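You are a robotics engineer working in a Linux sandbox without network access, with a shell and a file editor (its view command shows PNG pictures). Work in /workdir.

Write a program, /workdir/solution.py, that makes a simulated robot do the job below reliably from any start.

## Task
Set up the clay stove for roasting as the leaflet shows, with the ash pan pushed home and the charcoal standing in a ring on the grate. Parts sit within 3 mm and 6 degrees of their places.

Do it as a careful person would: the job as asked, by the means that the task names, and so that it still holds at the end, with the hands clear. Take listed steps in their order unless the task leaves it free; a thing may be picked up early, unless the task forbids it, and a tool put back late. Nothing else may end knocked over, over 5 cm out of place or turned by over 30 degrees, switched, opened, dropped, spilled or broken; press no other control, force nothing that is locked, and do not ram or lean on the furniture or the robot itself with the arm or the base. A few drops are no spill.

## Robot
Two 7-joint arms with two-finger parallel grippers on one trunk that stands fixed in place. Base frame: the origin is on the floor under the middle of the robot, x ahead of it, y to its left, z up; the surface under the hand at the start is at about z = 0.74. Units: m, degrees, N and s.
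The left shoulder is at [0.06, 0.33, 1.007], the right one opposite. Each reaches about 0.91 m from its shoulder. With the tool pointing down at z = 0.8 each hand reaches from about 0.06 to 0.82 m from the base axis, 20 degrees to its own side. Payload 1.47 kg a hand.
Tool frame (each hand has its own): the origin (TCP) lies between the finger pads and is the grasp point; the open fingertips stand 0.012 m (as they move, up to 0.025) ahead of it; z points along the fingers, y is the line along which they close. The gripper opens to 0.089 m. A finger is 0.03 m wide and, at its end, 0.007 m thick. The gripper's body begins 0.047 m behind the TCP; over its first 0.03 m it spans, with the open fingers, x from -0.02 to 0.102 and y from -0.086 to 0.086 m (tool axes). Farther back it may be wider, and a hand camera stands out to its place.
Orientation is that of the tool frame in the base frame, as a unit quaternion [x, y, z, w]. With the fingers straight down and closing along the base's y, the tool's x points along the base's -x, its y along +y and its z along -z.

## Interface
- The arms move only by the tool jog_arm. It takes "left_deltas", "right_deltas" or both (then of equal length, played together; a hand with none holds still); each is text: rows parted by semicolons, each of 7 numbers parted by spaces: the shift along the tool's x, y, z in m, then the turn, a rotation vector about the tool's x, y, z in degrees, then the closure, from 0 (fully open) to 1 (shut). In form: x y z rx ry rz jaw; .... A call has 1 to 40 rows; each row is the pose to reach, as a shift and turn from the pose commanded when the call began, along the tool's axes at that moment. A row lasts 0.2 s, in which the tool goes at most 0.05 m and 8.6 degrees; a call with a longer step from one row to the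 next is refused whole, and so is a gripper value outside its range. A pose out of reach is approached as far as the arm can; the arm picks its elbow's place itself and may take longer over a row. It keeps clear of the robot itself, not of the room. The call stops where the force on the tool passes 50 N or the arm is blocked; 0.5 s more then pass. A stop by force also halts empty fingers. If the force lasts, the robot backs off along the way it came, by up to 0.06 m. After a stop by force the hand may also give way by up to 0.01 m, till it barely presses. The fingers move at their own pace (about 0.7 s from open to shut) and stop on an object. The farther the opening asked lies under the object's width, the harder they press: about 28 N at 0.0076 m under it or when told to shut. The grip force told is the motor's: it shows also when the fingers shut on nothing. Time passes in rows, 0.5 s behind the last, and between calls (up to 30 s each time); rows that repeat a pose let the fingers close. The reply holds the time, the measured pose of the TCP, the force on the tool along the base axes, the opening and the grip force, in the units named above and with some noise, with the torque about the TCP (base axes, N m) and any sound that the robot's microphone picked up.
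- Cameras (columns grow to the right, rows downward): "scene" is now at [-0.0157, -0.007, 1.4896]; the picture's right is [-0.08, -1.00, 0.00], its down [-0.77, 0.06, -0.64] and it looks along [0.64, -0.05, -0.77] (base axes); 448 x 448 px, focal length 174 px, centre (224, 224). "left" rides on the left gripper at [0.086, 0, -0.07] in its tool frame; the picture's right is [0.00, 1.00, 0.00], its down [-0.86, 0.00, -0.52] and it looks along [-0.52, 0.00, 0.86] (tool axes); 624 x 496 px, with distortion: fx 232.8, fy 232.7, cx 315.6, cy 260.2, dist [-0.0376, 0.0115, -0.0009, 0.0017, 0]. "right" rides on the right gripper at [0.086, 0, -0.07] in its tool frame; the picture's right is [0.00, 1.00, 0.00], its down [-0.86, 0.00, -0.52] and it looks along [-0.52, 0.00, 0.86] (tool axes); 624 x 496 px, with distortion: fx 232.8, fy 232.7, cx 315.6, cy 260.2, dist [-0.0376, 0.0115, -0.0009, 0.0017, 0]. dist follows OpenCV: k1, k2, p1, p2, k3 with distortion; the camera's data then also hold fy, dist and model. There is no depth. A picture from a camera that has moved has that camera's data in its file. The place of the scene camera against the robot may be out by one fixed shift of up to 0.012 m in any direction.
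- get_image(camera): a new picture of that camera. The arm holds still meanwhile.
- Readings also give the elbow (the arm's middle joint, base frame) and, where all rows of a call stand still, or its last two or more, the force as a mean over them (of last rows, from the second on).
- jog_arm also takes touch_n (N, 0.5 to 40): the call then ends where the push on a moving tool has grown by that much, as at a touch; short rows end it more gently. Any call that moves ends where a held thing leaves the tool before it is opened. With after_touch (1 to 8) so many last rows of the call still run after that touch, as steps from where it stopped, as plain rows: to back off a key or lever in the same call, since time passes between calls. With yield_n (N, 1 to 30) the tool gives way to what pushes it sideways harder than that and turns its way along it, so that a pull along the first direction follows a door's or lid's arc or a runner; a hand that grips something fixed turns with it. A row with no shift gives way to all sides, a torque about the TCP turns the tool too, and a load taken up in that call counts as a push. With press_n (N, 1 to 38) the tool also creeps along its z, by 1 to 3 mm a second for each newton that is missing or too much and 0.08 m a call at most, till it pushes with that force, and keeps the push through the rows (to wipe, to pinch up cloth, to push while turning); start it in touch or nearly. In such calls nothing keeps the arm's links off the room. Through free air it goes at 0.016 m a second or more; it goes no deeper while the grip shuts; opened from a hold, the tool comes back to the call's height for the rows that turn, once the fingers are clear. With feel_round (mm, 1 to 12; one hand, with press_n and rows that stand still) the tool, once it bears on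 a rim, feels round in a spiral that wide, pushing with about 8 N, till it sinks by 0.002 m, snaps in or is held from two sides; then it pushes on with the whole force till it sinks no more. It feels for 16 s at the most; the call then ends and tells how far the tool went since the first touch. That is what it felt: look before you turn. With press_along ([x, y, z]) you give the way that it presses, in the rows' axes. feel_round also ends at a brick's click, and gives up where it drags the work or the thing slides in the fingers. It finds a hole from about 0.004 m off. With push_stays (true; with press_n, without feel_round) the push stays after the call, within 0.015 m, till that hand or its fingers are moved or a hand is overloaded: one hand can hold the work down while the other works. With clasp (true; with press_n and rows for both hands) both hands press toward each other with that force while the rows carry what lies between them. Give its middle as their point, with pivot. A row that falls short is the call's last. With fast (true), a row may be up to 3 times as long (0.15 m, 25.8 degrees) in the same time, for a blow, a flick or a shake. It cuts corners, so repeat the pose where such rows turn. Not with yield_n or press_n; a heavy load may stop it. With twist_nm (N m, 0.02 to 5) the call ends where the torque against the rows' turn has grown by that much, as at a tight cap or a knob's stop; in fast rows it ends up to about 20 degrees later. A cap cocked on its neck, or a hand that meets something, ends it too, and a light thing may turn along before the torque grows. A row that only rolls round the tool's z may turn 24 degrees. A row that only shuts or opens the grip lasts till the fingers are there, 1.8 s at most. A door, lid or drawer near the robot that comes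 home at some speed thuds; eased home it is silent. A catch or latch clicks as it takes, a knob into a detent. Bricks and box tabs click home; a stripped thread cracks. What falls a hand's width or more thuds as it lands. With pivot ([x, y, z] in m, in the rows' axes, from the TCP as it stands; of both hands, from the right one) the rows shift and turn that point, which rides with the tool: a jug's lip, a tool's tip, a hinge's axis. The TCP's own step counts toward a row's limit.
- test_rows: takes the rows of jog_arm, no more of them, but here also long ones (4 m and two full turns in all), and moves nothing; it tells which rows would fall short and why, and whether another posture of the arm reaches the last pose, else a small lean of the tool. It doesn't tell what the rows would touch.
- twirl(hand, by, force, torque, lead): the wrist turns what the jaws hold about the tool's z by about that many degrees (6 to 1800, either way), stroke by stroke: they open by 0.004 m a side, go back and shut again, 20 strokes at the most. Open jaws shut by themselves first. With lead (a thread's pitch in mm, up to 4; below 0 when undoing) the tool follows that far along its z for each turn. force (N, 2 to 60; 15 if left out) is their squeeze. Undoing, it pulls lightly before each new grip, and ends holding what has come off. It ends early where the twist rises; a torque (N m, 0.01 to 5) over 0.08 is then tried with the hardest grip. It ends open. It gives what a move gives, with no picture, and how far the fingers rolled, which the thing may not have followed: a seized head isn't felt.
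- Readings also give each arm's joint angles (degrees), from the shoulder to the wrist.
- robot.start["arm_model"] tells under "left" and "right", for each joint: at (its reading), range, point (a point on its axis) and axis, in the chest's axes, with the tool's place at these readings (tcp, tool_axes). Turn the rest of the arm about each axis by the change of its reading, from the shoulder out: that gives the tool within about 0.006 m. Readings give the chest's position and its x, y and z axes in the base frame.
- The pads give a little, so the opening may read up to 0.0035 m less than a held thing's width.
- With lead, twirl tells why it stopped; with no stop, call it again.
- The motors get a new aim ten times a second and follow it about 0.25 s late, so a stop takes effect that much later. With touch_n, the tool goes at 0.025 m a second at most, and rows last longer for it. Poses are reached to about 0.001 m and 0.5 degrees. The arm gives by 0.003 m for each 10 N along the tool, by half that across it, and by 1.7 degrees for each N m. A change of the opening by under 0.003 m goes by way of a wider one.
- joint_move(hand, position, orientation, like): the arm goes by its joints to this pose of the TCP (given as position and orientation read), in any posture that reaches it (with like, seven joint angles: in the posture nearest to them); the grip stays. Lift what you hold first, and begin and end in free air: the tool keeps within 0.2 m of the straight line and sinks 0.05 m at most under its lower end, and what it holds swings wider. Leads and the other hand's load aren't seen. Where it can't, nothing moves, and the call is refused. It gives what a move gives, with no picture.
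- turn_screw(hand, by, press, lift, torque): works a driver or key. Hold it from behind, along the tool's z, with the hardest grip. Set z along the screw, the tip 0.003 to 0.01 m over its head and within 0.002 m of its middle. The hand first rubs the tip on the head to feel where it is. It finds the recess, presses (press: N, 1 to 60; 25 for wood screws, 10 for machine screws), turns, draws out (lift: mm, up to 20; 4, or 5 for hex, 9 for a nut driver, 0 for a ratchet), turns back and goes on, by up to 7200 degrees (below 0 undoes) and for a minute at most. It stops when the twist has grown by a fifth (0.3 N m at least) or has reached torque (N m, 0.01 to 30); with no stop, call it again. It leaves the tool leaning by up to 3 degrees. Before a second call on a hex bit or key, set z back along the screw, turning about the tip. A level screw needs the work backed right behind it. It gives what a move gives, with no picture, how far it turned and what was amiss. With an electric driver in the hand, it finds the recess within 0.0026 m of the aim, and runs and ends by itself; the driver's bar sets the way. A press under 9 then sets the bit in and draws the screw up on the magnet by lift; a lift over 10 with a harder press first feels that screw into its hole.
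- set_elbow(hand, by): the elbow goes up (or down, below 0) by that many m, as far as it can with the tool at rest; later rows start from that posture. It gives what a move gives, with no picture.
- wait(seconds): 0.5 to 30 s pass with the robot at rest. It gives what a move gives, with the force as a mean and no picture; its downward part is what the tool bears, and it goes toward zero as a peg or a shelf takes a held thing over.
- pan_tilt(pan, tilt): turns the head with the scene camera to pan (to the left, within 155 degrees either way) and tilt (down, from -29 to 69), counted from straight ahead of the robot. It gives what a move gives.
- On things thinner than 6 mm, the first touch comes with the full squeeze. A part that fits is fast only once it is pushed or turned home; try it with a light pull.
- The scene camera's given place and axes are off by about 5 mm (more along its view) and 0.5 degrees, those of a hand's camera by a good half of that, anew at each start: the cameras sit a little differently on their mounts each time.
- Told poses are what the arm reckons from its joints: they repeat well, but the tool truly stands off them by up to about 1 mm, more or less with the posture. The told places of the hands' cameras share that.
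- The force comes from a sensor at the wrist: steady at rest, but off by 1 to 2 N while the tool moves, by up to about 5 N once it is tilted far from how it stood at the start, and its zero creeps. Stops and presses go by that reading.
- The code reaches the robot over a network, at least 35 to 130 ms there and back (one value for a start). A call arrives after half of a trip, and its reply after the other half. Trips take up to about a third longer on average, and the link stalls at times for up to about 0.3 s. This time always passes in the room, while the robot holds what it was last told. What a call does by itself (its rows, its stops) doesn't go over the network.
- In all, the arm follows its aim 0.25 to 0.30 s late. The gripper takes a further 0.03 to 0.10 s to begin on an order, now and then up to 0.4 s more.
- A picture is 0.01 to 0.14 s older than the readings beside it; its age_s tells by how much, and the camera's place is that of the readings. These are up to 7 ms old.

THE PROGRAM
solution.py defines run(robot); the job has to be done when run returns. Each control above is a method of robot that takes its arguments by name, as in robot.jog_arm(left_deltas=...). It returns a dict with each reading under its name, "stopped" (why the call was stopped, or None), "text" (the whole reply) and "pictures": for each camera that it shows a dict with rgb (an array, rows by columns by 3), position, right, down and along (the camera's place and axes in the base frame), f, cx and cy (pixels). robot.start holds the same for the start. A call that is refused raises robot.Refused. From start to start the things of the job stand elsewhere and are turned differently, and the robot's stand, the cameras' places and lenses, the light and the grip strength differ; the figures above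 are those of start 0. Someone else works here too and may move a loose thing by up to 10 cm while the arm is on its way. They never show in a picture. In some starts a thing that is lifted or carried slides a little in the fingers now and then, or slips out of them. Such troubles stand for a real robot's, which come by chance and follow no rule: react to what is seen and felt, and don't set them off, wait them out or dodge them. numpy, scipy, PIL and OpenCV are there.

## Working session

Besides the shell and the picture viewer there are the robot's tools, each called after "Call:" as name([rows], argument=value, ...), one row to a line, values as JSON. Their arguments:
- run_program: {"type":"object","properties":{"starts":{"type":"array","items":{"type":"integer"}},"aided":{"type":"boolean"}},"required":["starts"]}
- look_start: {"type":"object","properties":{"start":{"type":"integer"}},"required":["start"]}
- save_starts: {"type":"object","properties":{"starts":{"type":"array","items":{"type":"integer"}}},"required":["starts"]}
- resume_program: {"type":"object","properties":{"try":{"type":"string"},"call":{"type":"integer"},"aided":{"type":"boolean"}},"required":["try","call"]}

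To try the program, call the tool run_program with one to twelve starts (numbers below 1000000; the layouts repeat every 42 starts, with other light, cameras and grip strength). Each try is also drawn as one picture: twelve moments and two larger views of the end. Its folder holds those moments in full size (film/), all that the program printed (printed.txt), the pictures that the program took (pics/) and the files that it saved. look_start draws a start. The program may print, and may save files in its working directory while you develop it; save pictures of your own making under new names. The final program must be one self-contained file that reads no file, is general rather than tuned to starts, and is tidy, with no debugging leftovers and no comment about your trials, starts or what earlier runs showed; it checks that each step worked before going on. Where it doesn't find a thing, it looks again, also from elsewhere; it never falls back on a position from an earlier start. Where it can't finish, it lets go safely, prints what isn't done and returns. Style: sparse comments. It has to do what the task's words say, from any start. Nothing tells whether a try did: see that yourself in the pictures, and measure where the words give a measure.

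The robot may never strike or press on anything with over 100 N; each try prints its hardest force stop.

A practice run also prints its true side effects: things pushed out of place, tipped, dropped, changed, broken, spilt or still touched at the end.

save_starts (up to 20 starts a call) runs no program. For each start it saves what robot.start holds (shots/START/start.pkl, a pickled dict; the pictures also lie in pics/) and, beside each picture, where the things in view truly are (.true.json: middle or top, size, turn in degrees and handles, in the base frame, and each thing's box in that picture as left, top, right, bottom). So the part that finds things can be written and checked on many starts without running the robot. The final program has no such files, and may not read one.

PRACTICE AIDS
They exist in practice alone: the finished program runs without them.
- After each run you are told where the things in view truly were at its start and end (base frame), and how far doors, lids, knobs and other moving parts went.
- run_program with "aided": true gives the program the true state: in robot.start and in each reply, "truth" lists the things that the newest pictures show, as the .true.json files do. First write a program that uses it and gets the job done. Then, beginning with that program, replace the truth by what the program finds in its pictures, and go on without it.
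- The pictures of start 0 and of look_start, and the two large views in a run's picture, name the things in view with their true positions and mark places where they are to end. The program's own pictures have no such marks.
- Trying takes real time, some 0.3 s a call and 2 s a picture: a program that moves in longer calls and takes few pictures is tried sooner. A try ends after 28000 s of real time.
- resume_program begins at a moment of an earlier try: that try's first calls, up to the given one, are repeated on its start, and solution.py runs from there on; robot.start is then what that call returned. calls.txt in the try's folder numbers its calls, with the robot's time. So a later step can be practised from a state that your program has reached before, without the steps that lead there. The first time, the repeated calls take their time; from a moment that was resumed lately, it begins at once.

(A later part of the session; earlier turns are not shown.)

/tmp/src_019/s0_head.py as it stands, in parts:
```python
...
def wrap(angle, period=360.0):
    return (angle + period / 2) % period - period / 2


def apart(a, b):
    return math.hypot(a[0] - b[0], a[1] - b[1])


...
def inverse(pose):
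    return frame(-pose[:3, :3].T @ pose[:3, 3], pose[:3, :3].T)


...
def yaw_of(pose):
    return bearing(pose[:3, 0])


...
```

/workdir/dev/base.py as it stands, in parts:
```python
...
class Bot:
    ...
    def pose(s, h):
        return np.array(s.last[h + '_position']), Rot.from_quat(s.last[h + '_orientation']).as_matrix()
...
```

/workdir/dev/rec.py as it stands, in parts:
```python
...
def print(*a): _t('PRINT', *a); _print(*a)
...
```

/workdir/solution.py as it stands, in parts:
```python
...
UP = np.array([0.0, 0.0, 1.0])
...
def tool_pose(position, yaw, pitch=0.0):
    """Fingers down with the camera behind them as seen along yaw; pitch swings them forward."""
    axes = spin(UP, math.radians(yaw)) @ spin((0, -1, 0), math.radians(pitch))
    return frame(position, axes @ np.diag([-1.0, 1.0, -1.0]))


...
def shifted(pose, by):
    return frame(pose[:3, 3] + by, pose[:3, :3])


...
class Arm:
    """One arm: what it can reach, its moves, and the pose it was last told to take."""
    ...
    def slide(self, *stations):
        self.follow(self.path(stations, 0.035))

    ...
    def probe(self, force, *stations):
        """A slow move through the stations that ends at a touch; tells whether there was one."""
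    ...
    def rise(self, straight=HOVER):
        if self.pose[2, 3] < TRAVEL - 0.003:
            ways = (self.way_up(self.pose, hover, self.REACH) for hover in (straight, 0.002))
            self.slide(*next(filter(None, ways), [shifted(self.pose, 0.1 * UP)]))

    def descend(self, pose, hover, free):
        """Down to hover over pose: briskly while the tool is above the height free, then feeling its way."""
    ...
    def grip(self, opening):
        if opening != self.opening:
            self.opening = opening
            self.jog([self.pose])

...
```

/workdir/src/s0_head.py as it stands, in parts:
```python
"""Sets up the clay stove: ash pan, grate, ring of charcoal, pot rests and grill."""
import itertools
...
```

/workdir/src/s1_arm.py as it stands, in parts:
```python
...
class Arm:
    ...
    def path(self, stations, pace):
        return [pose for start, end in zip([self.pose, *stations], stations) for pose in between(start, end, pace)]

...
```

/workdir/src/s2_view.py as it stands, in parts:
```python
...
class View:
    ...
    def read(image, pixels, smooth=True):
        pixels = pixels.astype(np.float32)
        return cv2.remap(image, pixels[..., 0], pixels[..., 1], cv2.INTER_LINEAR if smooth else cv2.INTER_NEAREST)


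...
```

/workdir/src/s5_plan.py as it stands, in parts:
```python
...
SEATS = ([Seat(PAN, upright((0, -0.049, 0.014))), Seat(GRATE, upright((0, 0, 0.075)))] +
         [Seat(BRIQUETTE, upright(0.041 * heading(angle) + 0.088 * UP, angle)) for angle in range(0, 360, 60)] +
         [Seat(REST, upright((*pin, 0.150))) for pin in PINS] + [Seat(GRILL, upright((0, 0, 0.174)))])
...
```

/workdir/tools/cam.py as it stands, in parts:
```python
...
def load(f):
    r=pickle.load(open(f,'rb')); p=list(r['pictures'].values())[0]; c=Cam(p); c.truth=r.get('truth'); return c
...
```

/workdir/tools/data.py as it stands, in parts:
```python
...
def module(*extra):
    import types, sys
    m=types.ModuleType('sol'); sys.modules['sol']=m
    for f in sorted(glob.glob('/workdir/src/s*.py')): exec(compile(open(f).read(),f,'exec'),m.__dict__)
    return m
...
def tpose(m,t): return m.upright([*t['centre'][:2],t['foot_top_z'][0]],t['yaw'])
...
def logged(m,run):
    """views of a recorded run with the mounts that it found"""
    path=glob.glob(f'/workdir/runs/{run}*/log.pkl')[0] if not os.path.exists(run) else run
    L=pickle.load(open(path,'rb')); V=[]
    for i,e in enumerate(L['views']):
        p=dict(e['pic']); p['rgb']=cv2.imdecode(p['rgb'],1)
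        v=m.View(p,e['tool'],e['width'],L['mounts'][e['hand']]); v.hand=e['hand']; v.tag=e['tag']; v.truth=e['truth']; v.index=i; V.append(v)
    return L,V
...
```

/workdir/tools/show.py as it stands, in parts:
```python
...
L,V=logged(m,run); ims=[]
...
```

```bash
cd /workdir && sed -n 101,135p runs/022_start59/trace.txt | grep -v view | cut -c1-230; cat > tools/final.py <<'E'
import sys,glob,pickle,numpy as np
sys.path.insert(0,'/workdir/tools')
from data import *
m=module()
K={'ash pan':m.PAN,'clay grate':m.GRATE,'charcoal briquette':m.BRIQUETTE,'pot rest':m.REST,'round grill':m.GRILL}
for r in sorted(sum((glob.glob(f'/workdir/runs/{p}*/log.pkl') for p in sys.argv[1:]),[])):
    L=pickle.load(open(r,'rb')); T=L['views'][-1]['truth']
    if not T: continue
    print(r.split('/')[-2],[t for t in T if t['name'] in('ash pan',)]); break
E
python tools/final.py 022_start36
```

```text
 154.8    #82 travel l [0.696, 0.0774, 1.0607] w 0.0889 F [0.5, 0.2, -0.3] M [-0.01, 0.03, -0.03] j7 -0.4 
 156.4    #84 travel l [0.6912, 0.4002, 1.0603] w 0.0889 F [-0.2, 0.2, -0.4] M [-0.03, -0.03, 0.01] j7 -9.2 
 158.6    #86 travel l [0.2794, 0.494, 1.0799] w 0.0889 F [-0.1, -0.3, -0.1] M [0.05, 0.01, -0.01] j7 53.4 
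 160.0    #88 grip r [0.2802, -0.494, 1.08] w 0.0889 F [-0.2, -0.1, 0.6] M [0.01, -0.02, -0.01] j7 53.8 
 162.0    #89 travel r [0.3705, -0.1779, 1.0548] w 0.0889 F [-0.1, -0.3, 0.1] M [0.06, -0.02, 0.0] j7 -5.8 
 164.2    #91 travel r [0.6954, -0.0779, 1.0607] w 0.0889 F [0.0, -0.1, 0.3] M [0.01, 0.02, -0.01] j7 -0.8 
 166.6    #93 travel r [0.6917, -0.3986, 1.0604] w 0.0889 F [0.0, -0.3, 0.3] M [0.05, 0.02, 0.01] j7 -8.7 
 169.5    #95 travel r [0.2804, -0.4942, 1.0795] w 0.0889 F [-0.1, 0.1, 0.5] M [-0.01, -0.01, -0.01] j7 53.4 
 169.5 SURVEY True stov(0.497,-0.092,32) tray(0.674,-0.368,90) tray(0.678,0.275,90) leaf(0.926,-0.347,-90) ash (0.652,0.186,-90) grat(0.741,0.326,33) gril(0.704,-0.371,109) pot (0.598,-0.568,0) pot (0.444,-0.271,2) pot (0.433,-0.4
 169.5 MOVE ash pan  right (0.6522,0.1858,0.7450,-89.7) -> (0.5233,-0.1334,0.7540,32.3) seat 0 pitch 28 w 0.018 cost 2.6 1.0s
 183.3    #97 grip r [0.2804, -0.4941, 1.08] w 0.0339 F [0.0, 0.0, 0.5] M [-0.01, 0.01, -0.01] j7 53.4 
 188.4    #98 travel r [0.5682, 0.1851, 1.0252] w 0.0339 F [0.0, -0.8, 0.2] M [0.1, 0.03, 0.04] j7 -125.1 
 189.4    #99 slide r [0.5688, 0.185, 0.9765] w 0.0339 F [-0.1, -0.4, 0.4] M [0.06, 0.01, 0.02] j7 -122.2 
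 195.9    #100 probe r [0.5689, 0.1847, 0.8299] w 0.0339 F [0.0, -0.1, 0.5] M [0.01, 0.04, 0.0] j7 -115.4 
 195.9    fit take ash pan (0.6517,0.1854,0.7450,-89.8) 0.90 d [0.4, -0.5, 0.0] -0.1
 198.7    #102 probe r [0.5683, 0.1846, 0.7796] w 0.0339 F [0.1, -0.5, 0.6] M [0.06, 0.06, 0.02] j7 -112.7 
 199.9    #103 grip r [0.5682, 0.1846, 0.7796] w 0.0179 F [0.2, -0.2, 0.6] M [0.06, 0.09, 0.02] j7 -112.6 
 202.7    #104 slide r [0.5675, 0.1846, 1.0251] w 0.0179 F [0.1, -0.3, -0.4] M [0.03, 0.17, 0.01] j7 -124.7 
 202.7    REFUSED joint_move it found no way there; nothing moved
 210.8    #106 slide r [0.6357, -0.3301, 1.0255] w 0.0179 F [0.2, 0.0, -0.6] M [-0.14, -0.03, -0.01] j7 40.5 
 213.6    #107 travel r [0.6346, -0.3292, 1.025] w 0.0179 F [0.2, 0.1, -0.2] M [-0.17, -0.05, 0.0] j7 53.2 
 221.8    #108 probe r [0.6466, -0.3292, 0.8406] w 0.0179 F [0.2, 0.1, -0.2] M [-0.17, -0.04, 0.01] j7 45.2 
 221.8    fit in_hand [0.3, 0.0, 0.3] [-0.0, 0.0, -0.0] [0.7, 0.66, 0.71, 0.25, 0.16, 0.19, 0.14]
 224.6    #110 probe r [0.6464, -0.3291, 0.7914] w 0.0179 F [0.2, 0.1, -0.1] M [-0.17, -0.05, 0.0] j7 43.4 
 227.4    #111 probe r [0.6206, -0.289, 0.7913] w 0.0179 F [0.1, 0.2, -0.1] M [-0.17, -0.06, -0.01] j7 44.7 
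022_start36 [{'name': 'ash pan', 'centre': [0.641, -0.185, 0.767], 'size': [0.056, 0.178, 0.026], 'yaw': -13.0, 'tilt': 0, 'foot_top_z': [0.754, 0.78]}]
```

```bash
cd /workdir && cat > tools/final.py <<'E'
import sys,glob,pickle,numpy as np
sys.path.insert(0,'/workdir/tools')
from data import *
m=module()
K={'ash pan':m.PAN,'clay grate':m.GRATE,'charcoal briquette':m.BRIQUETTE,'pot rest':m.REST,'round grill':m.GRILL}
for r in sorted(sum((glob.glob(f'/workdir/runs/{p}*/log.pkl') for p in sys.argv[1:]),[])):
    L=pickle.load(open(r,'rb')); E={}
    for v in L['views'][::-1]:
        T=v['truth'] or []; S=[t for t in T if t['name']=='clay stove']
        if not S: continue
        S=tpose(m,S[0])
        for t in T:
            if t['name'] not in K or 'foot_top_z' not in t: continue
            P=m.inverse(S)@tpose(m,t); k=K[t['name']]
            s=min((s for s in m.SEATS if s.kind is k),key=lambda s:m.apart(s.pose[:3,3],P[:3,3])); d=P[:3,3]-s.pose[:3,3]
            if np.linalg.norm(d)<.015: E.setdefault(m.SEATS.index(s),(d*1000,0 if k is m.REST else m.wrap(m.yaw_of(P)-m.yaw_of(s.pose),k.period),t.get('tilt')))
    def f(idx): return max((np.linalg.norm(E[i][0]) for i in idx if i in E),default=-1)
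    print(r.split('/')[-2],len(E),'pan',np.round(E[0][0],1) if 0 in E else None,'grate %.1f briq %.1f rest %.1f grill %.1f'%(f([1]),f(range(2,8)),f(range(8,11)),f([11])),'yaw',max((abs(round(e[1])) for e in E.values()),default=0),'tilt',max((e[2] or 0 for e in E.values()),default=0))
E
python tools/final.py 01[5-9] 02; grep -n -A36 "MOVE ash pan" runs/022_start36/trace.txt | cut -c1-170
```

```text
015_start13 12 pan [-0.2 -0.   0. ] grate 1.0 briq 2.0 rest 1.4 grill 1.4 yaw 1 tilt 0
015_start15 12 pan [-0.7 -0.7  0. ] grate 0.0 briq 1.4 rest 1.3 grill 3.2 yaw 1 tilt 0
015_start18 0 pan None grate -1.0 briq -1.0 rest -1.0 grill -1.0 yaw 0 tilt 0
015_start24 12 pan [-0.6 -0.2  0. ] grate 1.4 briq 2.2 rest 1.1 grill 1.4 yaw 0 tilt 0
015_start26 12 pan [-0.8 -0.2  0. ] grate 1.0 briq 1.8 rest 1.1 grill 0.0 yaw 1 tilt 0
015_start32 12 pan [-1.7 -0.6  0. ] grate 0.0 briq 1.5 rest 0.9 grill 0.0 yaw 0 tilt 0
015_start34 12 pan [ 0.2 -1.   0. ] grate 1.0 briq 2.5 rest 1.6 grill 0.0 yaw 1 tilt 0
015_start37 10 pan [-0.5 -0.   0. ] grate 1.0 briq 1.9 rest 0.2 grill -1.0 yaw 1 tilt 0
015_start4 12 pan [-1. -0.  0.] grate 1.0 briq 1.9 rest 1.5 grill 1.0 yaw 1 tilt 0
015_start40 12 pan [-0.  -0.4  0. ] grate 1.4 briq 1.4 rest 1.6 grill 1.0 yaw 1 tilt 0
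015_start41 12 pan [ 1.  -0.2  0. ] grate 1.4 briq 1.3 rest 1.2 grill 1.4 yaw 0 tilt 0
015_start5 8 pan [-0.7 -1.   0. ] grate 1.0 briq 1.8 rest -1.0 grill -1.0 yaw 1 tilt 0
016_start79 0 pan None grate -1.0 briq -1.0 rest -1.0 grill -1.0 yaw 0 tilt 0
017_start79 0 pan None grate -1.0 briq -1.0 rest -1.0 grill -1.0 yaw 0 tilt 0
018_start79 0 pan None grate -1.0 briq -1.0 rest -1.0 grill -1.0 yaw 0 tilt 0
019_start10 0 pan None grate -1.0 briq -1.0 rest -1.0 grill -1.0 yaw 0 tilt 0
019_start11 12 pan [-0.8 -0.5  0. ] grate 1.0 briq 2.0 rest 1.5 grill 1.0 yaw 1 tilt 0
019_start12 12 pan [-1. -1.  0.] grate 1.4 briq 1.4 rest 0.8 grill 1.0 yaw 0 tilt 0
019_start14 12 pan [-1.3  0.3  0. ] grate 1.4 briq 1.4 rest 1.2 grill 1.0 yaw 1 tilt 0
019_start15 12 pan [-1.6 -0.7  0. ] grate 0.0 briq 1.4 rest 1.4 grill 2.2 yaw 0 tilt 0
019_start16 12 pan [ 1.  -0.7  0. ] grate 0.0 briq 1.5 rest 0.2 grill 1.0 yaw 1 tilt 0
019_start5 12 pan [-0.4 -1.1  0. ] grate 1.0 briq 1.6 rest 1.7 grill 2.2 yaw 0 tilt 0
019_start6 12 pan [ 1.  -0.5  0. ] grate 1.0 briq 1.6 rest 0.9 grill 1.0 yaw 3 tilt 0
019_start60 0 pan None grate -1.0 briq -1.0 rest -1.0 grill -1.0 yaw 0 tilt 0
019_start7 12 pan [-0.4 -0.   0. ] grate 1.0 briq 1.5 rest 1.0 grill 1.0 yaw 1 tilt 180
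019_start79 10 pan [ 0.9 -0.2  0. ] grate 1.0 briq 1.3 rest 1.3 grill -1.0 yaw 1 tilt 0
019_start8 12 pan [ 0.6 -0.9  0. ] grate 0.0 briq 1.5 rest 1.2 grill 1.0 yaw 0 tilt 0
020_start10 12 pan [ 0.1 -1.4  0. ] grate 1.0 briq 1.6 rest 1.9 grill 1.4 yaw 1 tilt 180
021_start17 0 pan None grate -1.0 briq -1.0 rest -1.0 grill -1.0 yaw 0 tilt 0
021_start19 12 pan [1.4 0.2 0. ] grate 1.0 briq 1.9 rest 1.4 grill 1.4 yaw 0 tilt 0
021_start20 12 pan [ 0.4 -0.8  0. ] grate 0.0 briq 1.7 rest 1.4 grill 1.0 yaw 1 tilt 180
021_start21 12 pan [ 0.3 -0.4  0. ] grate 0.0 briq 1.3 rest 1.7 grill 1.4 yaw 1 tilt 0
021_start22 12 pan [1.6 0.  0. ] grate 1.0 briq 1.8 rest 1.6 grill 1.0 yaw 1 tilt 0
021_start23 12 pan [ 0.6 -1.   0. ] grate 0.0 briq 1.5 rest 1.3 grill 1.0 yaw 0 tilt 0
021_start25 12 pan [ 0.1 -0.5  0. ] grate 1.4 briq 1.7 rest 1.1 grill 1.4 yaw 1 tilt 0
021_start27 12 pan [ 0.2 -0.6  0. ] grate 1.0 briq 1.8 rest 0.7 grill 1.0 yaw 0 tilt 0
021_start28 12 pan [ 0.8 -0.2  0. ] grate 1.4 briq 1.9 rest 1.1 grill 1.4 yaw 1 tilt 0
021_start29 12 pan [-0.2 -0.6  0. ] grate 0.0 briq 1.9 rest 1.0 grill 0.0 yaw 1 tilt 0
021_start60 12 pan [ 0.2 -0.6  0. ] grate 1.0 briq 1.5 rest 1.3 grill 2.2 yaw 1 tilt 180
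021_start7 12 pan [-0.4 -0.   0. ] grate 1.4 briq 1.7 rest 1.7 grill 1.0 yaw 3 tilt 180
022_start13 12 pan [-0.8 -0.5  0. ] grate 1.4 briq 1.9 rest 0.9 grill 1.0 yaw 1 tilt 0
022_start17 12 pan [-0.7 -0.7  0. ] grate 0.0 briq 1.8 rest 1.4 grill 1.4 yaw 0 tilt 0
022_start24 12 pan [-0.5 -1.2  0. ] grate 1.0 briq 1.3 rest 1.5 grill 1.4 yaw 1 tilt 0
022_start30 12 pan [-0.7 -0.6  0. ] grate 1.0 briq 1.8 rest 1.4 grill 0.0 yaw 1 tilt 0
022_start31 12 pan [ 1.4 -1.2  0. ] grate 0.0 briq 2.2 rest 1.2 grill 2.0 yaw 1 tilt 0
022_start33 12 pan [-0.1 -1.   0. ] grate 1.0 briq 1.7 rest 1.0 grill 0.0 yaw 0 tilt 0
022_start35 12 pan [-0.7 -1.   0. ] grate 0.0 briq 1.6 rest 1.1 grill 1.0 yaw 1 tilt 0
022_start36 12 pan [ 3.2 -0.5  0. ] grate 0.0 briq 1.9 rest 1.5 grill 1.0 yaw 1 tilt 0
022_start38 12 pan [0. 0. 0.] grate 0.0 briq 1.9 rest 1.4 grill 0.0 yaw 1 tilt 0
022_start39 12 pan [ 0.1 -0.3  0. ] grate 0.0 briq 1.3 rest 0.9 grill 0.0 yaw 1 tilt 0
022_start52 12 pan [-1.  -0.5  0. ] grate 1.0 briq 1.7 rest 1.3 grill 1.0 yaw 1 tilt 0
022_start59 12 pan [-0.2 -0.4  0. ] grate 0.0 briq 1.8 rest 1.3 grill 1.0 yaw 1 tilt 0
28:  28.6 MOVE ash pan  right (0.6901,0.1416,0.7450,-89.9) -> (0.6383,-0.1835,0.7540,-12.5) seat 0 pitch 28 w 0.018 cost 0.8 1.2s
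29-  42.9    #20 grip r [0.6253, -0.094, 1.0255] w 0.0336 F [0.0, 0.4, 0.2] M [-0.05, 0.04, -0.03] j7 92.4 
30-  48.1    #21 travel r [0.6061, 0.1416, 1.0251] w 0.0336 F [0.2, 0.4, 0.3] M [-0.03, 0.07, -0.08] j7 -127.6 
31-  49.3    #22 slide r [0.6064, 0.1414, 0.9759] w 0.0336 F [0.0, 0.2, 0.0] M [-0.02, 0.02, -0.05] j7 -125.9 
32-  55.9    #23 probe r [0.6063, 0.1411, 0.8289] w 0.0336 F [0.2, 0.2, 0.3] M [-0.02, 0.07, -0.05] j7 -117.7 
33-  55.9    view 11 r take
34-  55.9    fit take ash pan (0.6903,0.1425,0.7450,-89.8) 0.96 d [-0.9, 0.1, 0.0] 0.0
35-  58.8    #25 probe r [0.6064, 0.1424, 0.7789] w 0.0336 F [0.0, 0.2, 0.3] M [-0.01, 0.02, -0.05] j7 -116.0 
36-  59.9    #26 grip r [0.6064, 0.1425, 0.7791] w 0.0181 F [-0.1, 0.0, 0.4] M [-0.01, 0.04, -0.07] j7 -116.0 
37-  62.6    #27 slide r [0.6063, 0.1416, 1.0235] w 0.0181 F [0.4, 0.4, -1.4] M [-0.05, 0.13, -0.07] j7 -128.5 
38-  62.6    REFUSED joint_move it found no way there; nothing moved
39-  71.4    #29 slide r [0.5886, -0.3833, 1.0245] w 0.0181 F [-0.3, 0.4, -1.4] M [-0.12, -0.1, 0.0] j7 54.5 
40-  72.6    #30 slide r [0.5885, -0.4101, 1.0252] w 0.0181 F [-0.5, 0.2, -1.2] M [-0.1, -0.08, -0.03] j7 63.5 
41-  74.8    #31 travel r [0.5882, -0.4097, 1.0253] w 0.0181 F [-0.2, 0.2, -1.4] M [-0.06, -0.06, -0.02] j7 75.8 
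42-  82.9    #32 probe r [0.5882, -0.4094, 0.8414] w 0.0181 F [-0.2, 0.2, -1.3] M [-0.07, -0.05, -0.02] j7 63.4 
43-  82.9    view 12 r push_in
44-  82.9    fit in_hand [2.2, -0.0, -2.3] [-0.0, 0.0, 0.0] [0.76, 0.59, 0.9, 0.23, 0.21, 0.26, 0.17]
45-  85.8    #34 probe r [0.5884, -0.4077, 0.798] w 0.0181 F [-0.6, 0.0, -0.9] M [-0.09, -0.08, -0.03] j7 60.3 TOUCH
46-  87.0    #35 probe r [0.5888, -0.4076, 0.7968] w 0.0181 F [-0.3, -0.1, -1.2] M [-0.07, -0.04, -0.01] j7 60.1 TOUCH
47-  87.9    #36 slide r [0.5876, -0.4156, 0.7976] w 0.0181 F [-0.2, -0.1, -1.2] M [-0.05, -0.05, -0.01] j7 59.5 
48-  90.5    #37 probe r [0.595, -0.3821, 0.7944] w 0.0181 F [-0.5, -0.5, -0.4] M [-0.07, -0.1, -0.01] j7 61.8 TOUCH
49-  91.4    #38 slide r [0.5924, -0.3903, 0.7947] w 0.0181 F [-0.7, 0.1, 0.5] M [0.05, -0.11, 0.0] j7 60.8 
50-  93.1    #39 probe r [0.5953, -0.3816, 0.7991] w 0.0181 F [-0.4, -0.6, -0.7] M [-0.06, -0.06, -0.03] j7 62.5 TOUCH
51-  94.1    #40 slide r [0.5929, -0.3894, 0.7986] w 0.0181 F [-0.4, 0.1, -1.2] M [-0.09, -0.07, -0.03] j7 61.6 
52-  95.3    #41 probe r [0.5941, -0.3901, 0.7945] w 0.0181 F [-0.6, 0.4, -0.8] M [-0.04, -0.13, -0.05] j7 61.2 TOUCH
53-  96.2    #42 slide r [0.5931, -0.3978, 0.7951] w 0.0181 F [-0.5, -0.2, 0.3] M [0.05, -0.12, 0.01] j7 60.5 
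54-  97.5    #43 probe r [0.5911, -0.3983, 0.7932] w 0.0181 F [-0.8, 0.2, 0.3] M [0.07, -0.21, -0.08] j7 59.5 TOUCH
55-  98.4    #44 slide r [0.5887, -0.4057, 0.7935] w 0.0181 F [-0.1, 0.4, 0.5] M [0.08, -0.09, -0.04] j7 58.8 
56-  99.6    #45 probe r [0.589, -0.4056, 0.7912] w 0.0181 F [-0.4, 0.2, -1.1] M [-0.08, -0.07, -0.04] j7 58.2 TOUCH
57- 100.5    #46 slide r [0.5874, -0.4144, 0.7913] w 0.0181 F [-0.2, 0.3, -0.9] M [-0.12, -0.03, -0.02] j7 57.5 
58- 103.2    #47 probe r [0.5932, -0.389, 0.8029] w 0.0181 F [-0.4, -0.9, -1.2] M [-0.09, -0.05, -0.04] j7 60.3 TOUCH
59- 104.1    #48 slide r [0.5908, -0.3963, 0.8026] w 0.0181 F [-0.4, 0.1, -1.0] M [-0.09, -0.06, -0.02] j7 59.6 
60- 105.7    #49 probe r [0.5932, -0.3893, 0.8069] w 0.0181 F [-0.7, -0.7, -1.0] M [-0.07, -0.09, -0.02] j7 60.5 TOUCH
61- 106.6    #50 slide r [0.5906, -0.3968, 0.8066] w 0.0181 F [-0.5, 0.1, -1.2] M [-0.08, -0.08, -0.03] j7 59.9 
62- 109.0    #51 probe r [0.5988, -0.3822, 0.7923] w 0.0181 F [-0.3, -0.7, -0.8] M [-0.03, -0.04, -0.04] j7 60.2 TOUCH
63- 110.1    #52 slide r [0.5975, -0.3904, 0.7918] w 0.0181 F [-0.3, 0.0, -1.1] M [-0.07, -0.06, -0.02] j7 59.6 
64- 112.3    #53 probe r [0.5955, -0.3591, 0.7931] w 0.0181 F [-0.1, -0.3, -1.0] M [-0.03, -0.07, -0.06] j7 61.3 
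```

```bash
cd /workdir && sed -n 64,84p runs/022_start36/trace.txt | cut -c1-170; python - <<'E'
import sys; sys.path.insert(0,'/workdir/tools')
from data import *
m=module(); L,V=logged(m,'022_start36')
for i in (10,11,12,13): print(i,V[i].tag,[t for t in V[i].truth if t['name'] in('ash pan','clay stove')])
E
python tools/show.py a.png 022_start36 1.5 2 12 13; cat tools/show.py
```

```text
 112.3    #53 probe r [0.5955, -0.3591, 0.7931] w 0.0181 F [-0.1, -0.3, -1.0] M [-0.03, -0.07, -0.06] j7 61.3 
 113.2    #54 slide r [0.595, -0.3625, 0.79] w 0.0181 F [-0.5, -0.6, 1.5] M [0.34, -0.07, 0.02] j7 60.2 
 114.1    #55 slide r [0.5948, -0.3621, 0.7915] w 0.0181 F [-0.3, 0.4, -0.7] M [0.03, -0.09, -0.05] j7 60.9 
 119.3    #56 probe r [0.6217, -0.2665, 0.7951] w 0.0181 F [-0.5, -0.9, -0.7] M [-0.06, -0.05, 0.02] j7 70.1 TOUCH
 120.3    #57 slide r [0.6212, -0.2693, 0.7926] w 0.0181 F [-1.0, 0.3, 1.3] M [0.02, -0.05, -0.01] j7 69.4 
 121.2    #58 slide r [0.6212, -0.2693, 0.7926] w 0.0181 F [-0.6, 0.9, 1.3] M [0.07, -0.06, 0.0] j7 69.4 
 122.4    #59 probe r [0.6218, -0.2667, 0.7927] w 0.0181 F [-0.5, -0.5, 0.3] M [-0.02, -0.08, -0.01] j7 69.9 TOUCH
 123.5    #60 grip r [0.6218, -0.2665, 0.7916] w 0.0253 F [-0.2, -0.1, 0.2] M [0.01, -0.07, 0.0] j7 69.8 
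 124.3    #61 slide r [0.6178, -0.2805, 0.8176] w 0.0253 F [-0.3, 0.1, -0.2] M [0.03, -0.08, -0.03] j7 70.5 
 126.6    #62 slide r [0.6151, -0.2869, 1.0292] w 0.0253 F [-0.3, 0.2, -0.2] M [-0.01, -0.08, -0.03] j7 86.3 
 128.2    #63 grip r [0.6154, -0.2868, 1.0292] w 0.0887 F [-0.3, 0.2, 0.0] M [-0.02, -0.08, -0.02] j7 86.2 
 130.1    #64 travel r [0.6194, -0.1671, 1.0252] w 0.0887 F [-0.3, 0.6, 0.7] M [-0.05, 0.0, 0.01] j7 100.5 
 130.1    view 13 r inspect
 130.1    fit see_stove stove (0.6488,-0.1359,0.7400,-12.5) 0.99 d [-0.0, -0.2, 0.0] -0.1
 130.1    fit inspect ash pan (0.6395,-0.1846,0.7540,-12.5) 0.96 d [1.5, -0.6, 0.0] 0.0
 130.1 MOVE grate  left (0.7096,0.2690,0.7450,29.9) -> (0.6488,-0.1359,0.8150,47.5) seat 1 pitch 15 w 0.018 cost 1.8 0.2s
 133.0    #66 travel r [0.2796, -0.4943, 1.0798] w 0.0887 F [-0.4, 0.0, 0.0] M [-0.01, -0.08, 0.0] j7 53.4 
 135.4    #67 travel l [0.6066, -0.1125, 1.0253] w 0.0887 F [1.1, 0.4, 0.3] M [-0.04, 0.15, -0.05] j7 13.0 
 135.4    view 14 l carry
 135.4    fit see_stove stove (0.6491,-0.1355,0.7400,-12.4) 1.00 d [0.2, 0.5, 0.0] 0.1
 136.9    #69 grip l [0.607, -0.1118, 1.0251] w 0.0336 F [0.6, 0.1, 0.1] M [0.01, 0.08, -0.02] j7 12.2 
10 find_stove [{'name': 'clay stove', 'centre': [0.649, -0.136, 0.821], 'size': [0.198, 0.198, 0.162], 'yaw': -13.0, 'tilt': 0, 'foot_top_z': [0.74, 0.902]}, {'name': 'ash pan', 'centre': [0.691, 0.142, 0.758], 'size': [0.056, 0.178, 0.026], 'yaw': -90.0, 'tilt': 0, 'foot_top_z': [0.745, 0.771]}]
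11 take [{'name': 'clay stove', 'centre': [0.649, -0.136, 0.821], 'size': [0.198, 0.198, 0.162], 'yaw': -13.0, 'tilt': 0, 'foot_top_z': [0.74, 0.902]}, {'name': 'ash pan', 'centre': [0.691, 0.142, 0.758], 'size': [0.056, 0.178, 0.026], 'yaw': -90.0, 'tilt': 0, 'foot_top_z': [0.745, 0.771]}]
12 push_in [{'name': 'clay stove', 'centre': [0.649, -0.136, 0.821], 'size': [0.198, 0.198, 0.162], 'yaw': -13.0, 'tilt': 0, 'foot_top_z': [0.74, 0.902]}, {'name': 'ash pan', 'centre': [0.607, -0.328, 0.813], 'size': [0.056, 0.178, 0.026], 'yaw': -13.0, 'tilt': 5, 'foot_top_z': [0.793, 0.834]}]
13 inspect [{'name': 'clay stove', 'centre': [0.649, -0.136, 0.821], 'size': [0.198, 0.198, 0.162], 'yaw': -13.0, 'tilt': 0, 'foot_top_z': [0.74, 0.902]}, {'name': 'ash pan', 'centre': [0.641, -0.185, 0.767], 'size': [0.056, 0.178, 0.026], 'yaw': -13.0, 'tilt': 0, 'foot_top_z': [0.754, 0.78]}]
"""show.py out run scale cols idx[:x,y,r] ... : views with the fits drawn (green), crop in upright (rotated) coordinates"""
import sys; sys.path.insert(0,'/workdir/tools')
from data import *
m=module(); out,run,scale,cols=sys.argv[1],sys.argv[2],float(sys.argv[3]),int(sys.argv[4])
L,V=logged(m,run); ims=[]
for a in sys.argv[5:]:
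    bare=a.endswith('b'); a=a.rstrip('b')
    i,*c=a.split(':'); v=V[int(i)]; items=[]
    for f in L['fits']:
        if f['views']==[v.index] and not bare:
            k=kindof(m,f['kind'])
            pose=v.tool@m.twist(f['values'])@f['before'] if f['who']=='in_hand' else f['after']
            e=k.edges
            if f['who']=='inspect': e=m.SEEN_SEATED.get(k,e)
            items.append((e(m.carried(m.inverse(pose),v.eye)),pose,(0,255,0) if f['who']!='in_hand' else (0,255,255)))
    crop=None
    if c: x,y,r=map(float,c[0].split(',')); crop=(623-x,495-y,r)
    ims.append(draw(m,v,items,scale,crop))
save(out,ims,cols)
```

View /workdir/v/a.png

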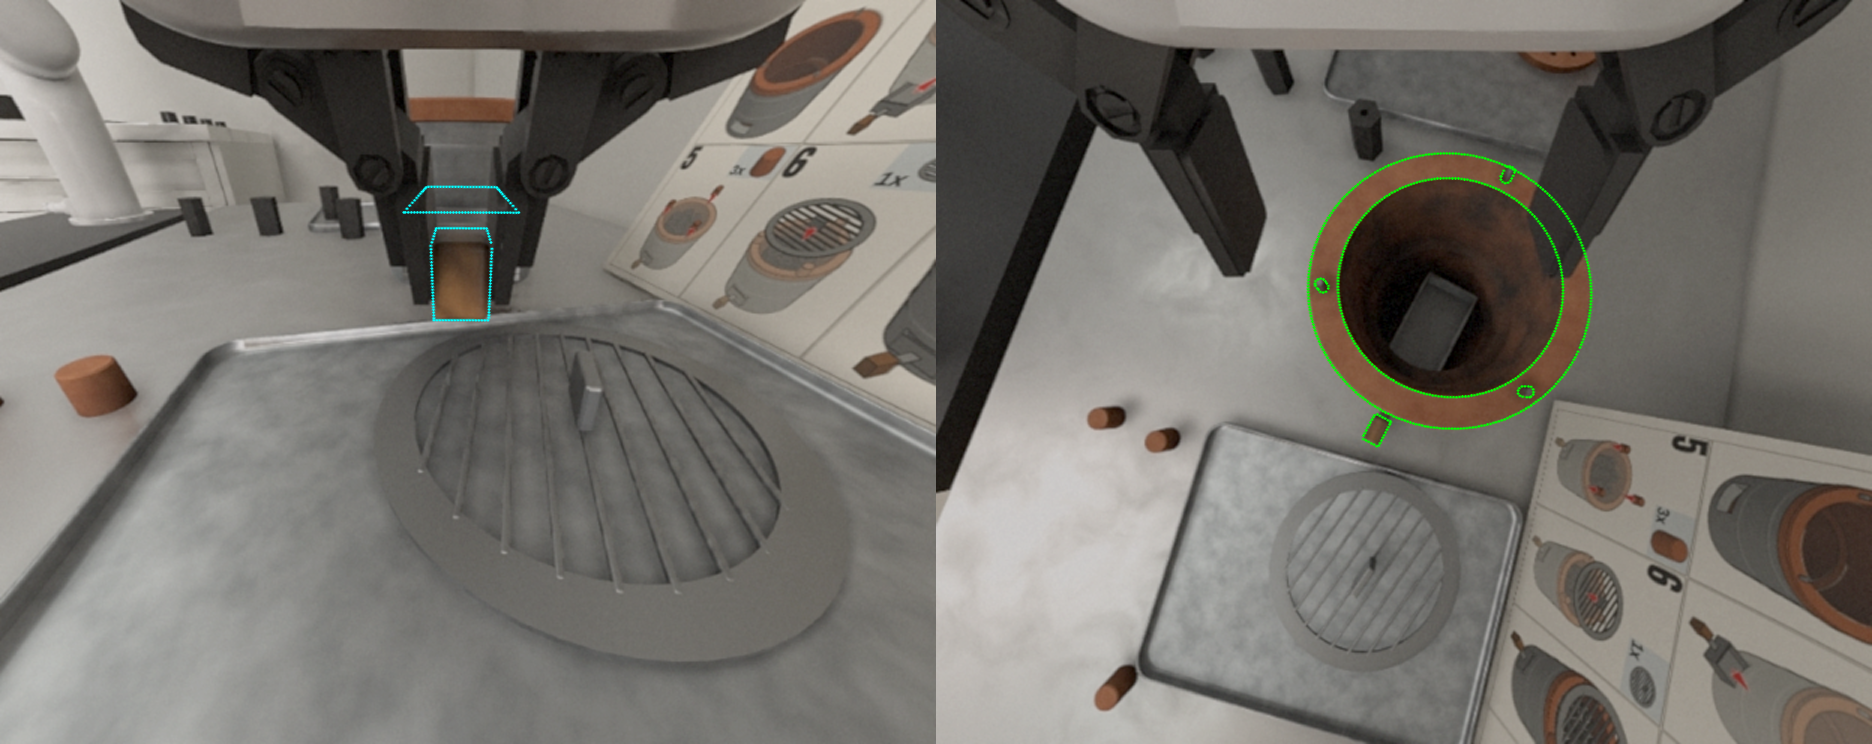

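```bash
cd /workdir && cat > /tmp/lat.py <<'E'
import glob,re,numpy as np,sys,math,pickle
sys.path.insert(0,'/workdir/tools')
for r in sorted(sum((glob.glob(f'/workdir/runs/{p}*_start*/trace.txt') for p in ('019','02')),[])):
    ls=open(r).read().split('\n')
    for i,l in enumerate(ls):
        if 'fit inspect ash pan' in l:
            k=max(j for j in range(i) if ' MOVE' in ls[j])
            if 'ash pan' not in ls[k]: continue
            goal=eval(re.search(r'-> (\([^)]*\))',ls[k]).group(1)); 
            st=[x for x in ls[k:i-1] if 'see_stove' in x]
            if st:
                s=eval(re.search(r'\([^)]*\)',st[-1]).group(0)); goal=s
            j=max(j for j in range(k,i) if 'TOUCH' in ls[j]); n=sum('TOUCH' in x for x in ls[k:i])
            out=[]
            for jj in (j-2,j-1,j,j+1):
                p=eval(re.search(r'\[[^]]*\]',ls[jj]).group(0)); a=math.radians(goal[3])
                out.append(round(1000*((p[0]-goal[0])*math.cos(a)+(p[1]-goal[1])*math.sin(a)),1))
            print(r.split('/')[-2],out,n,l.split(' d ')[1])
E
python /tmp/lat.py
```

```text
Traceback (most recent call last):
  File "/tmp/lat.py", line 13, in <module>
    j=max(j for j in range(k,i) if 'TOUCH' in ls[j]); n=sum('TOUCH' in x for x in ls[k:i])
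ValueError: max() iterable argument is empty
```

```bash
cd /workdir && sed -i "s/            j=max(j for/            if not any('TOUCH' in x for x in ls[k:i]): continue\n            j=max(j for/" /tmp/lat.py && python /tmp/lat.py
```

```text
019_start11 [-0.3, -0.1, 0.4, -0.3] 2 [-0.1, -0.7, 0.0] 0.0
019_start12 [-0.3, -0.2, 0.2, 0.3] 2 [0.5, 0.3, 0.0] 0.0
019_start14 [0.6, 0.7, 0.7, 0.7] 3 [-1.5, 0.4, 0.0] -0.0
019_start15 [-0.2, -0.3, 0.2, 0.2] 2 [-1.0, 0.8, 0.0] 0.0
019_start16 [-0.2, -0.1, -0.0, -0.1] 2 [0.4, 0.4, 0.0] 0.0
019_start5 [-0.4, -0.2, 0.2, 0.1] 2 [0.3, 0.2, 0.0] -0.0
019_start6 [0.2, 0.2, 0.8, -0.6] 2 [0.2, 0.6, 0.0] 0.0
019_start60 [141.5, 142.1, 142.7, 141.7] 2 [0.0, 0.0, 0.0] -0.0
019_start60 [143.7, 142.8, 143.7, 143.0] 2 [0.0, 0.0, 0.0] 0.0
019_start60 [143.8, 144.1, 143.9, 144.0] 1 [0.0, 0.0, 0.0] 0.0
019_start60 [144.3, 144.1, 145.0, 144.2] 2 [0.0, 0.0, 0.0] -0.0
019_start60 [145.3, 145.7, 146.6, 145.6] 1 [0.0, 0.0, 0.0] -0.0
019_start60 [147.2, 146.4, 147.1, 147.1] 1 [0.0, 0.0, 0.0] 0.0
019_start60 [146.6, 147.0, 147.5, 147.0] 2 [0.0, 0.0, 0.0] -0.0
019_start60 [147.2, 147.8, 148.6, 147.8] 1 [0.0, 0.0, 0.0] 0.0
019_start60 [150.3, 150.0, 150.5, 150.5] 1 [0.0, 0.0, 0.0] -0.0
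019_start7 [139.0, 138.5, 139.8, 138.8] 2 [0.0, 0.0, 0.0] -0.0
019_start7 [139.9, 140.1, 141.0, 140.2] 2 [0.0, 0.0, 0.0] 0.0
019_start7 [0.1, -0.0, 0.1, 0.1] 2 [-0.5, 0.3, 0.0] 0.0
019_start79 [36.8, 54.5, 55.1, 55.0] 1 [0.0, 0.0, 0.0] 0.0
019_start79 [36.8, 54.3, 54.5, 54.5] 1 [0.0, 0.0, 0.0] 0.0
019_start79 [-0.1, 0.0, 0.6, -0.2] 2 [0.9, -0.0, 0.0] 0.0
019_start8 [0.5, 0.4, 0.1, 0.2] 2 [1.3, -0.1, 0.0] 0.0
020_start10 [0.6, 0.5, 0.7, 0.8] 4 [1.0, -1.1, 0.0] 0.0
021_start17 [323.5, 324.4, 324.3, 324.3] 14 [0.0, 0.0, 0.0] 0.0
021_start17 [324.3, 324.5, 324.9, 324.2] 14 [0.0, 0.0, 0.0] 0.0
021_start17 [277.7, 325.4, 326.4, 326.3] 13 [0.0, 0.0, 0.0] 0.0
021_start17 [278.9, 326.5, 327.5, 327.3] 13 [0.0, -0.0, 0.0] 0.0
021_start17 [280.3, 328.4, 328.2, 328.1] 13 [0.0, 0.0, 0.0] 0.0
021_start17 [194.9, 194.8, 194.9, 194.9] 13 [-0.0, 0.0, 0.0] -0.0
021_start17 [194.7, 195.2, 195.5, 195.0] 13 [0.0, 0.0, 0.0] 0.0
021_start17 [195.3, 195.1, 195.1, 195.0] 13 [0.0, -0.0, 0.0] -0.0
021_start17 [196.0, 195.7, 196.2, 196.2] 13 [0.0, 0.0, 0.0] 0.0
021_start17 [196.2, 195.9, 196.6, 196.6] 13 [-0.0, 0.0, 0.0] -0.0
021_start19 [0.2, 0.2, 0.0, 0.2] 4 [-1.2, -2.4, 0.0] 0.0
021_start19 [-0.0, 0.1, 1.0, -0.3] 2 [0.5, -0.3, 0.0] -0.0
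021_start20 [0.4, 0.3, 0.4, -0.1] 2 [0.0, -0.5, 0.0] -0.0
021_start21 [-0.5, -0.6, -0.1, -0.3] 4 [-0.3, -3.4, 0.0] 0.0
021_start21 [0.2, 0.1, 0.0, 0.0] 2 [1.3, -0.7, 0.0] 0.0
021_start22 [0.1, 0.1, -0.3, -0.4] 2 [1.0, 0.3, 0.0] 0.0
021_start23 [0.5, 0.1, -0.8, 0.0] 2 [1.2, -2.4, 0.0] 0.0
021_start23 [0.1, -0.1, 0.1, 0.1] 2 [1.8, -0.4, 0.0] 0.0
021_start25 [0.4, 0.4, 0.3, 0.3] 2 [0.8, -0.0, 0.0] -0.0
021_start27 [0.5, 0.3, -0.2, -0.1] 2 [-1.0, -2.5, 0.0] 0.0
021_start27 [-0.7, -0.6, 0.4, 0.5] 2 [-0.0, 0.1, 0.0] 0.0
021_start28 [-0.6, -0.4, 0.2, -0.5] 2 [1.1, 0.2, 0.0] -0.0
021_start29 [-0.3, -0.4, -0.6, -0.6] 2 [-0.2, -1.5, 0.0] 0.0
021_start60 [-0.1, -0.1, -0.3, -0.3] 1 [0.7, -0.1, 0.0] 0.0
021_start7 [-0.5, -0.6, 0.4, 0.4] 2 [-0.6, 0.1, 0.0] -0.0
022_start13 [0.3, 0.3, -0.1, -0.0] 2 [-1.2, -0.8, 0.0] 0.0
022_start17 [-0.1, -0.2, -0.0, 0.1] 2 [-1.0, 0.3, 0.0] 0.0
022_start24 [-0.0, 0.1, 0.3, 0.3] 2 [0.1, -0.0, 0.0] -0.0
022_start30 [0.5, 0.4, 0.4, 0.2] 8 [-0.6, 0.2, 0.0] 0.0
022_start31 [-0.3, 0.5, 0.4, 0.4] 2 [0.2, -0.4, 0.0] -0.0
022_start33 [0.3, 0.3, -0.0, -0.0] 2 [-1.1, 0.5, 0.0] -0.0
022_start35 [0.2, 0.2, 0.1, 0.2] 2 [-0.6, -0.3, 0.0] 0.0
022_start36 [1.9, 1.9, 1.9, 1.9] 12 [1.5, -0.6, 0.0] 0.0
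022_start38 [0.5, 0.3, -0.2, -0.2] 2 [0.7, -0.4, 0.0] 0.0
022_start39 [0.2, 0.4, -0.1, -0.1] 2 [-0.3, -0.3, 0.0] 0.0
022_start52 [-0.0, 0.1, 0.1, 0.1] 2 [0.3, 0.1, 0.0] 0.0
022_start59 [-0.5, -0.3, -0.2, -0.1] 2 [1.2, -0.4, 0.0] 0.0
```

```bash
cd /workdir && cat dev/resume.py; cat src/s*.py > solution.py; cat >> solution.py <<'E'


def run(robot):
    arm = Arm(robot, 'right')
    class R:
        Refused = robot.Refused
        def __getattr__(s, k):
            def f(**kw):
                r = getattr(robot, k)(**kw)
                if r['stopped'] and not hasattr(R, 'told'): R.told = 1; print(r['stopped'])
                return r
            return f
    arm.robot = R()
    def err(tag):
        d = inverse(arm.pose) @ arm.measured
        print(tag, np.round(d[:3, 3] * 1000, 1), np.round(Rotation.from_matrix(d[:3, :3]).as_rotvec(degrees=True), 2), round(arm.load, 1))
    arm.grip(0.02)
    base = tool_pose((0.35, -0.4, 0.80), 20, 28)
    arm.descend(shifted(base, -0.02 * UP), 0.02, 0.9); err('above')
    for k in range(10):
        t = arm.probe(4, shifted(base, (0.003 * (-1) ** k, 0, -0.025)), shifted(base, (0, 0.01, -0.06))); err(f'touch {t}')
        arm.slide(shifted(base, -0.025 * UP)); err('   back')
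    arm.slide(shifted(base, (0, 0.1, 0))); err('far')
    arm.rise()
E
```

```text
_run1 = run
def run(robot):
    base = pickle.load(open('/workdir/shots/0/start.pkl', 'rb'))
    start = {**base, **robot.start}
    start['pictures'] = {h: robot.get_image(camera=h)['pictures'][h] for h in ('left', 'right')}
    robot.start = start
    _run1(robot)
```

Call:
run_program(starts=[33], aided=true)

```text
start 33: the program crashed; ended at 1 s after 1 calls; force stops 0; side effects: none; picture: runs/023_start33/film.png
truly, at the start (base frame, m): clay stove middle [0.559, 0.107, 0.821], turned -2.0 degrees; ash pan middle [0.691, 0.292, 0.758], turned -90.0 degrees; clay grate middle [0.71, 0.42, 0.762], turned -90.0 degrees; charcoal briquette middle [0.491, 0.364, 0.772], turned -117.0 degrees; charcoal briquette middle [0.478, 0.299, 0.772], turned 130.0 degrees; charcoal briquette middle [0.765, 0.104, 0.767], turned 128.0 degrees; charcoal briquette middle [0.743, 0.554, 0.767], turned 120.0 degrees; charcoal briquette middle [0.348, 0.069, 0.767], turned -110.0 degrees; charcoal briquette middle [0.773, 0.194, 0.767], turned -176.0 degrees; pot rest middle [0.467, -0.051, 0.752], turned -163.0 degrees; pot rest middle [0.346, -0.029, 0.752], turned 161.0 degrees; pot rest middle [0.341, -0.156, 0.752], turned 178.0 degrees; round grill middle [0.617, -0.222, 0.759], turned -169.0 degrees
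truly, at the end (base frame, m): clay stove middle [0.559, 0.107, 0.821], turned -2.0 degrees; ash pan middle [0.691, 0.292, 0.758], turned -90.0 degrees; clay grate middle [0.71, 0.42, 0.762], turned -90.0 degrees; charcoal briquette middle [0.491, 0.364, 0.772], turned -117.0 degrees; charcoal briquette middle [0.478, 0.299, 0.772], turned 130.0 degrees; charcoal briquette middle [0.765, 0.104, 0.767], turned 128.0 degrees; charcoal briquette middle [0.743, 0.554, 0.767], turned 120.0 degrees; charcoal briquette middle [0.348, 0.069, 0.767], turned -110.0 degrees; charcoal briquette middle [0.773, 0.194, 0.767], turned -176.0 degrees; pot rest middle [0.467, -0.051, 0.752], turned -163.0 degrees; pot rest middle [0.346, -0.029, 0.752], turned 161.0 degrees; pot rest middle [0.341, -0.156, 0.752], turned 178.0 degrees; round grill middle [0.617, -0.222, 0.759], turned -169.0 degrees
Traceback (most recent call last):
  File "solution.py", line 1793, in run
    arm.descend(shifted(base, -0.02 * UP), 0.02, 0.9); err('above')
    ~~~~~~~~~~~^^^^^^^^^^^^^^^^^^^^^^^^^^^^^^^^^^^^^^
  File "solution.py", line 297, in descend
    raise Trouble(f'the {self.name} hand cannot reach there')
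<run_path>.Trouble: the right hand cannot reach there
```

```bash
cd /workdir && sed -i 's/base = tool_pose((0.35, -0.4, 0.80), 20, 28)/base = tool_pose((0.40, -0.42, 0.80), 90, 28)/' solution.py
```

```text
(no output)
```

Call:
run_program(starts=[33], aided=true)

```text
start 33: the program ran to its end; ended at 41 s after 26 calls; force stops 0; side effects: none; picture: runs/024_start33/film.png
truly, at the start (base frame, m): clay stove middle [0.559, 0.107, 0.821], turned -2.0 degrees; ash pan middle [0.691, 0.292, 0.758], turned -90.0 degrees; clay grate middle [0.71, 0.42, 0.762], turned -90.0 degrees; charcoal briquette middle [0.491, 0.364, 0.772], turned -117.0 degrees; charcoal briquette middle [0.478, 0.299, 0.772], turned 130.0 degrees; charcoal briquette middle [0.765, 0.104, 0.767], turned 128.0 degrees; charcoal briquette middle [0.743, 0.554, 0.767], turned 120.0 degrees; charcoal briquette middle [0.348, 0.069, 0.767], turned -110.0 degrees; charcoal briquette middle [0.773, 0.194, 0.767], turned -176.0 degrees; pot rest middle [0.467, -0.051, 0.752], turned -163.0 degrees; pot rest middle [0.346, -0.029, 0.752], turned 161.0 degrees; pot rest middle [0.341, -0.156, 0.752], turned 178.0 degrees; round grill middle [0.617, -0.222, 0.759], turned -169.0 degrees
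truly, at the end (base frame, m): clay stove middle [0.559, 0.107, 0.821], turned -2.0 degrees; ash pan middle [0.691, 0.292, 0.758], turned -90.0 degrees; clay grate middle [0.71, 0.42, 0.762], turned -90.0 degrees; charcoal briquette middle [0.491, 0.364, 0.772], turned -117.0 degrees; charcoal briquette middle [0.478, 0.299, 0.772], turned 130.0 degrees; charcoal briquette middle [0.765, 0.104, 0.767], turned 128.0 degrees; charcoal briquette middle [0.743, 0.554, 0.767], turned 120.0 degrees; charcoal briquette middle [0.348, 0.069, 0.767], turned -110.0 degrees; charcoal briquette middle [0.773, 0.194, 0.767], turned -176.0 degrees; pot rest middle [0.467, -0.051, 0.752], turned -163.0 degrees; pot rest middle [0.346, -0.029, 0.752], turned 161.0 degrees; pot rest middle [0.341, -0.156, 0.752], turned 178.0 degrees; round grill middle [0.617, -0.222, 0.759], turned -169.0 degrees; grill tray middle [0.614, -0.236, 0.747], turned -92.0 degrees
above [-0.3  0.4 -0.2] [-0.24  0.08  0.06] 0.1
stopped in row 5 (right hand): the force on the tool changed by as much as was asked; the commanded pose now lies on the row's line, as far along as the tool got
touch True [-0.1 -0.8  0.1] [-0.18  0.18 -0.04] -0.6
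   back [-0.3  0.2  0.6] [-0.22  0.1   0.14] 0.6
touch True [ 0.1 -0.4  0.1] [-0.24  0.08  0.06] -0.7
   back [0.1 0.2 0.2] [-0.24  0.08  0.06] -0.1
touch True [-0.1 -0.5  0. ] [-0.18  0.18 -0.04] -0.3
   back [-0.2  0.3  1. ] [-0.22  0.1   0.14] 0.3
touch True [ 0.2 -0.  -0.2] [-0.24  0.08  0.06] -0.7
   back [-0.5  0.1  0.4] [-0.22  0.1   0.14] 0.3
touch True [ 0.  -0.7  0.2] [-0.24  0.08  0.06] -0.4
   back [-0.3  0.3  0.1] [-0.22  0.1   0.14] 0.3
touch True [ 0.  -0.2 -0.1] [-0.24  0.08  0.06] -0.8
   back [-0.6  0.4  0.3] [-0.24  0.08  0.06] 0.3
touch True [ 0.4 -0.5 -0.1] [-0.24  0.08  0.06] -0.4
   back [0.1 0.5 0.3] [-0.22  0.1   0.14] 0.3
touch True [ 0.2 -0.   0.1] [-0.24  0.08  0.06] -0.6
   back [-0.4  0.2  0.5] [-0.24  0.08  0.06] 0.4
touch True [-0.  -0.2  0.1] [-0.18  0.18 -0.04] -0.1
   back [-0.   0.4  0.6] [-0.22  0.1   0.14] 0.1
touch True [-0.3 -0.  -0. ] [-0.24  0.08  0.06] -0.7
   back [0.1 0.2 0.2] [-0.24  0.08  0.06] 0.3
far [-0.3  0.9  0.7] [-0.14  0.18  0.12] 0.4
```

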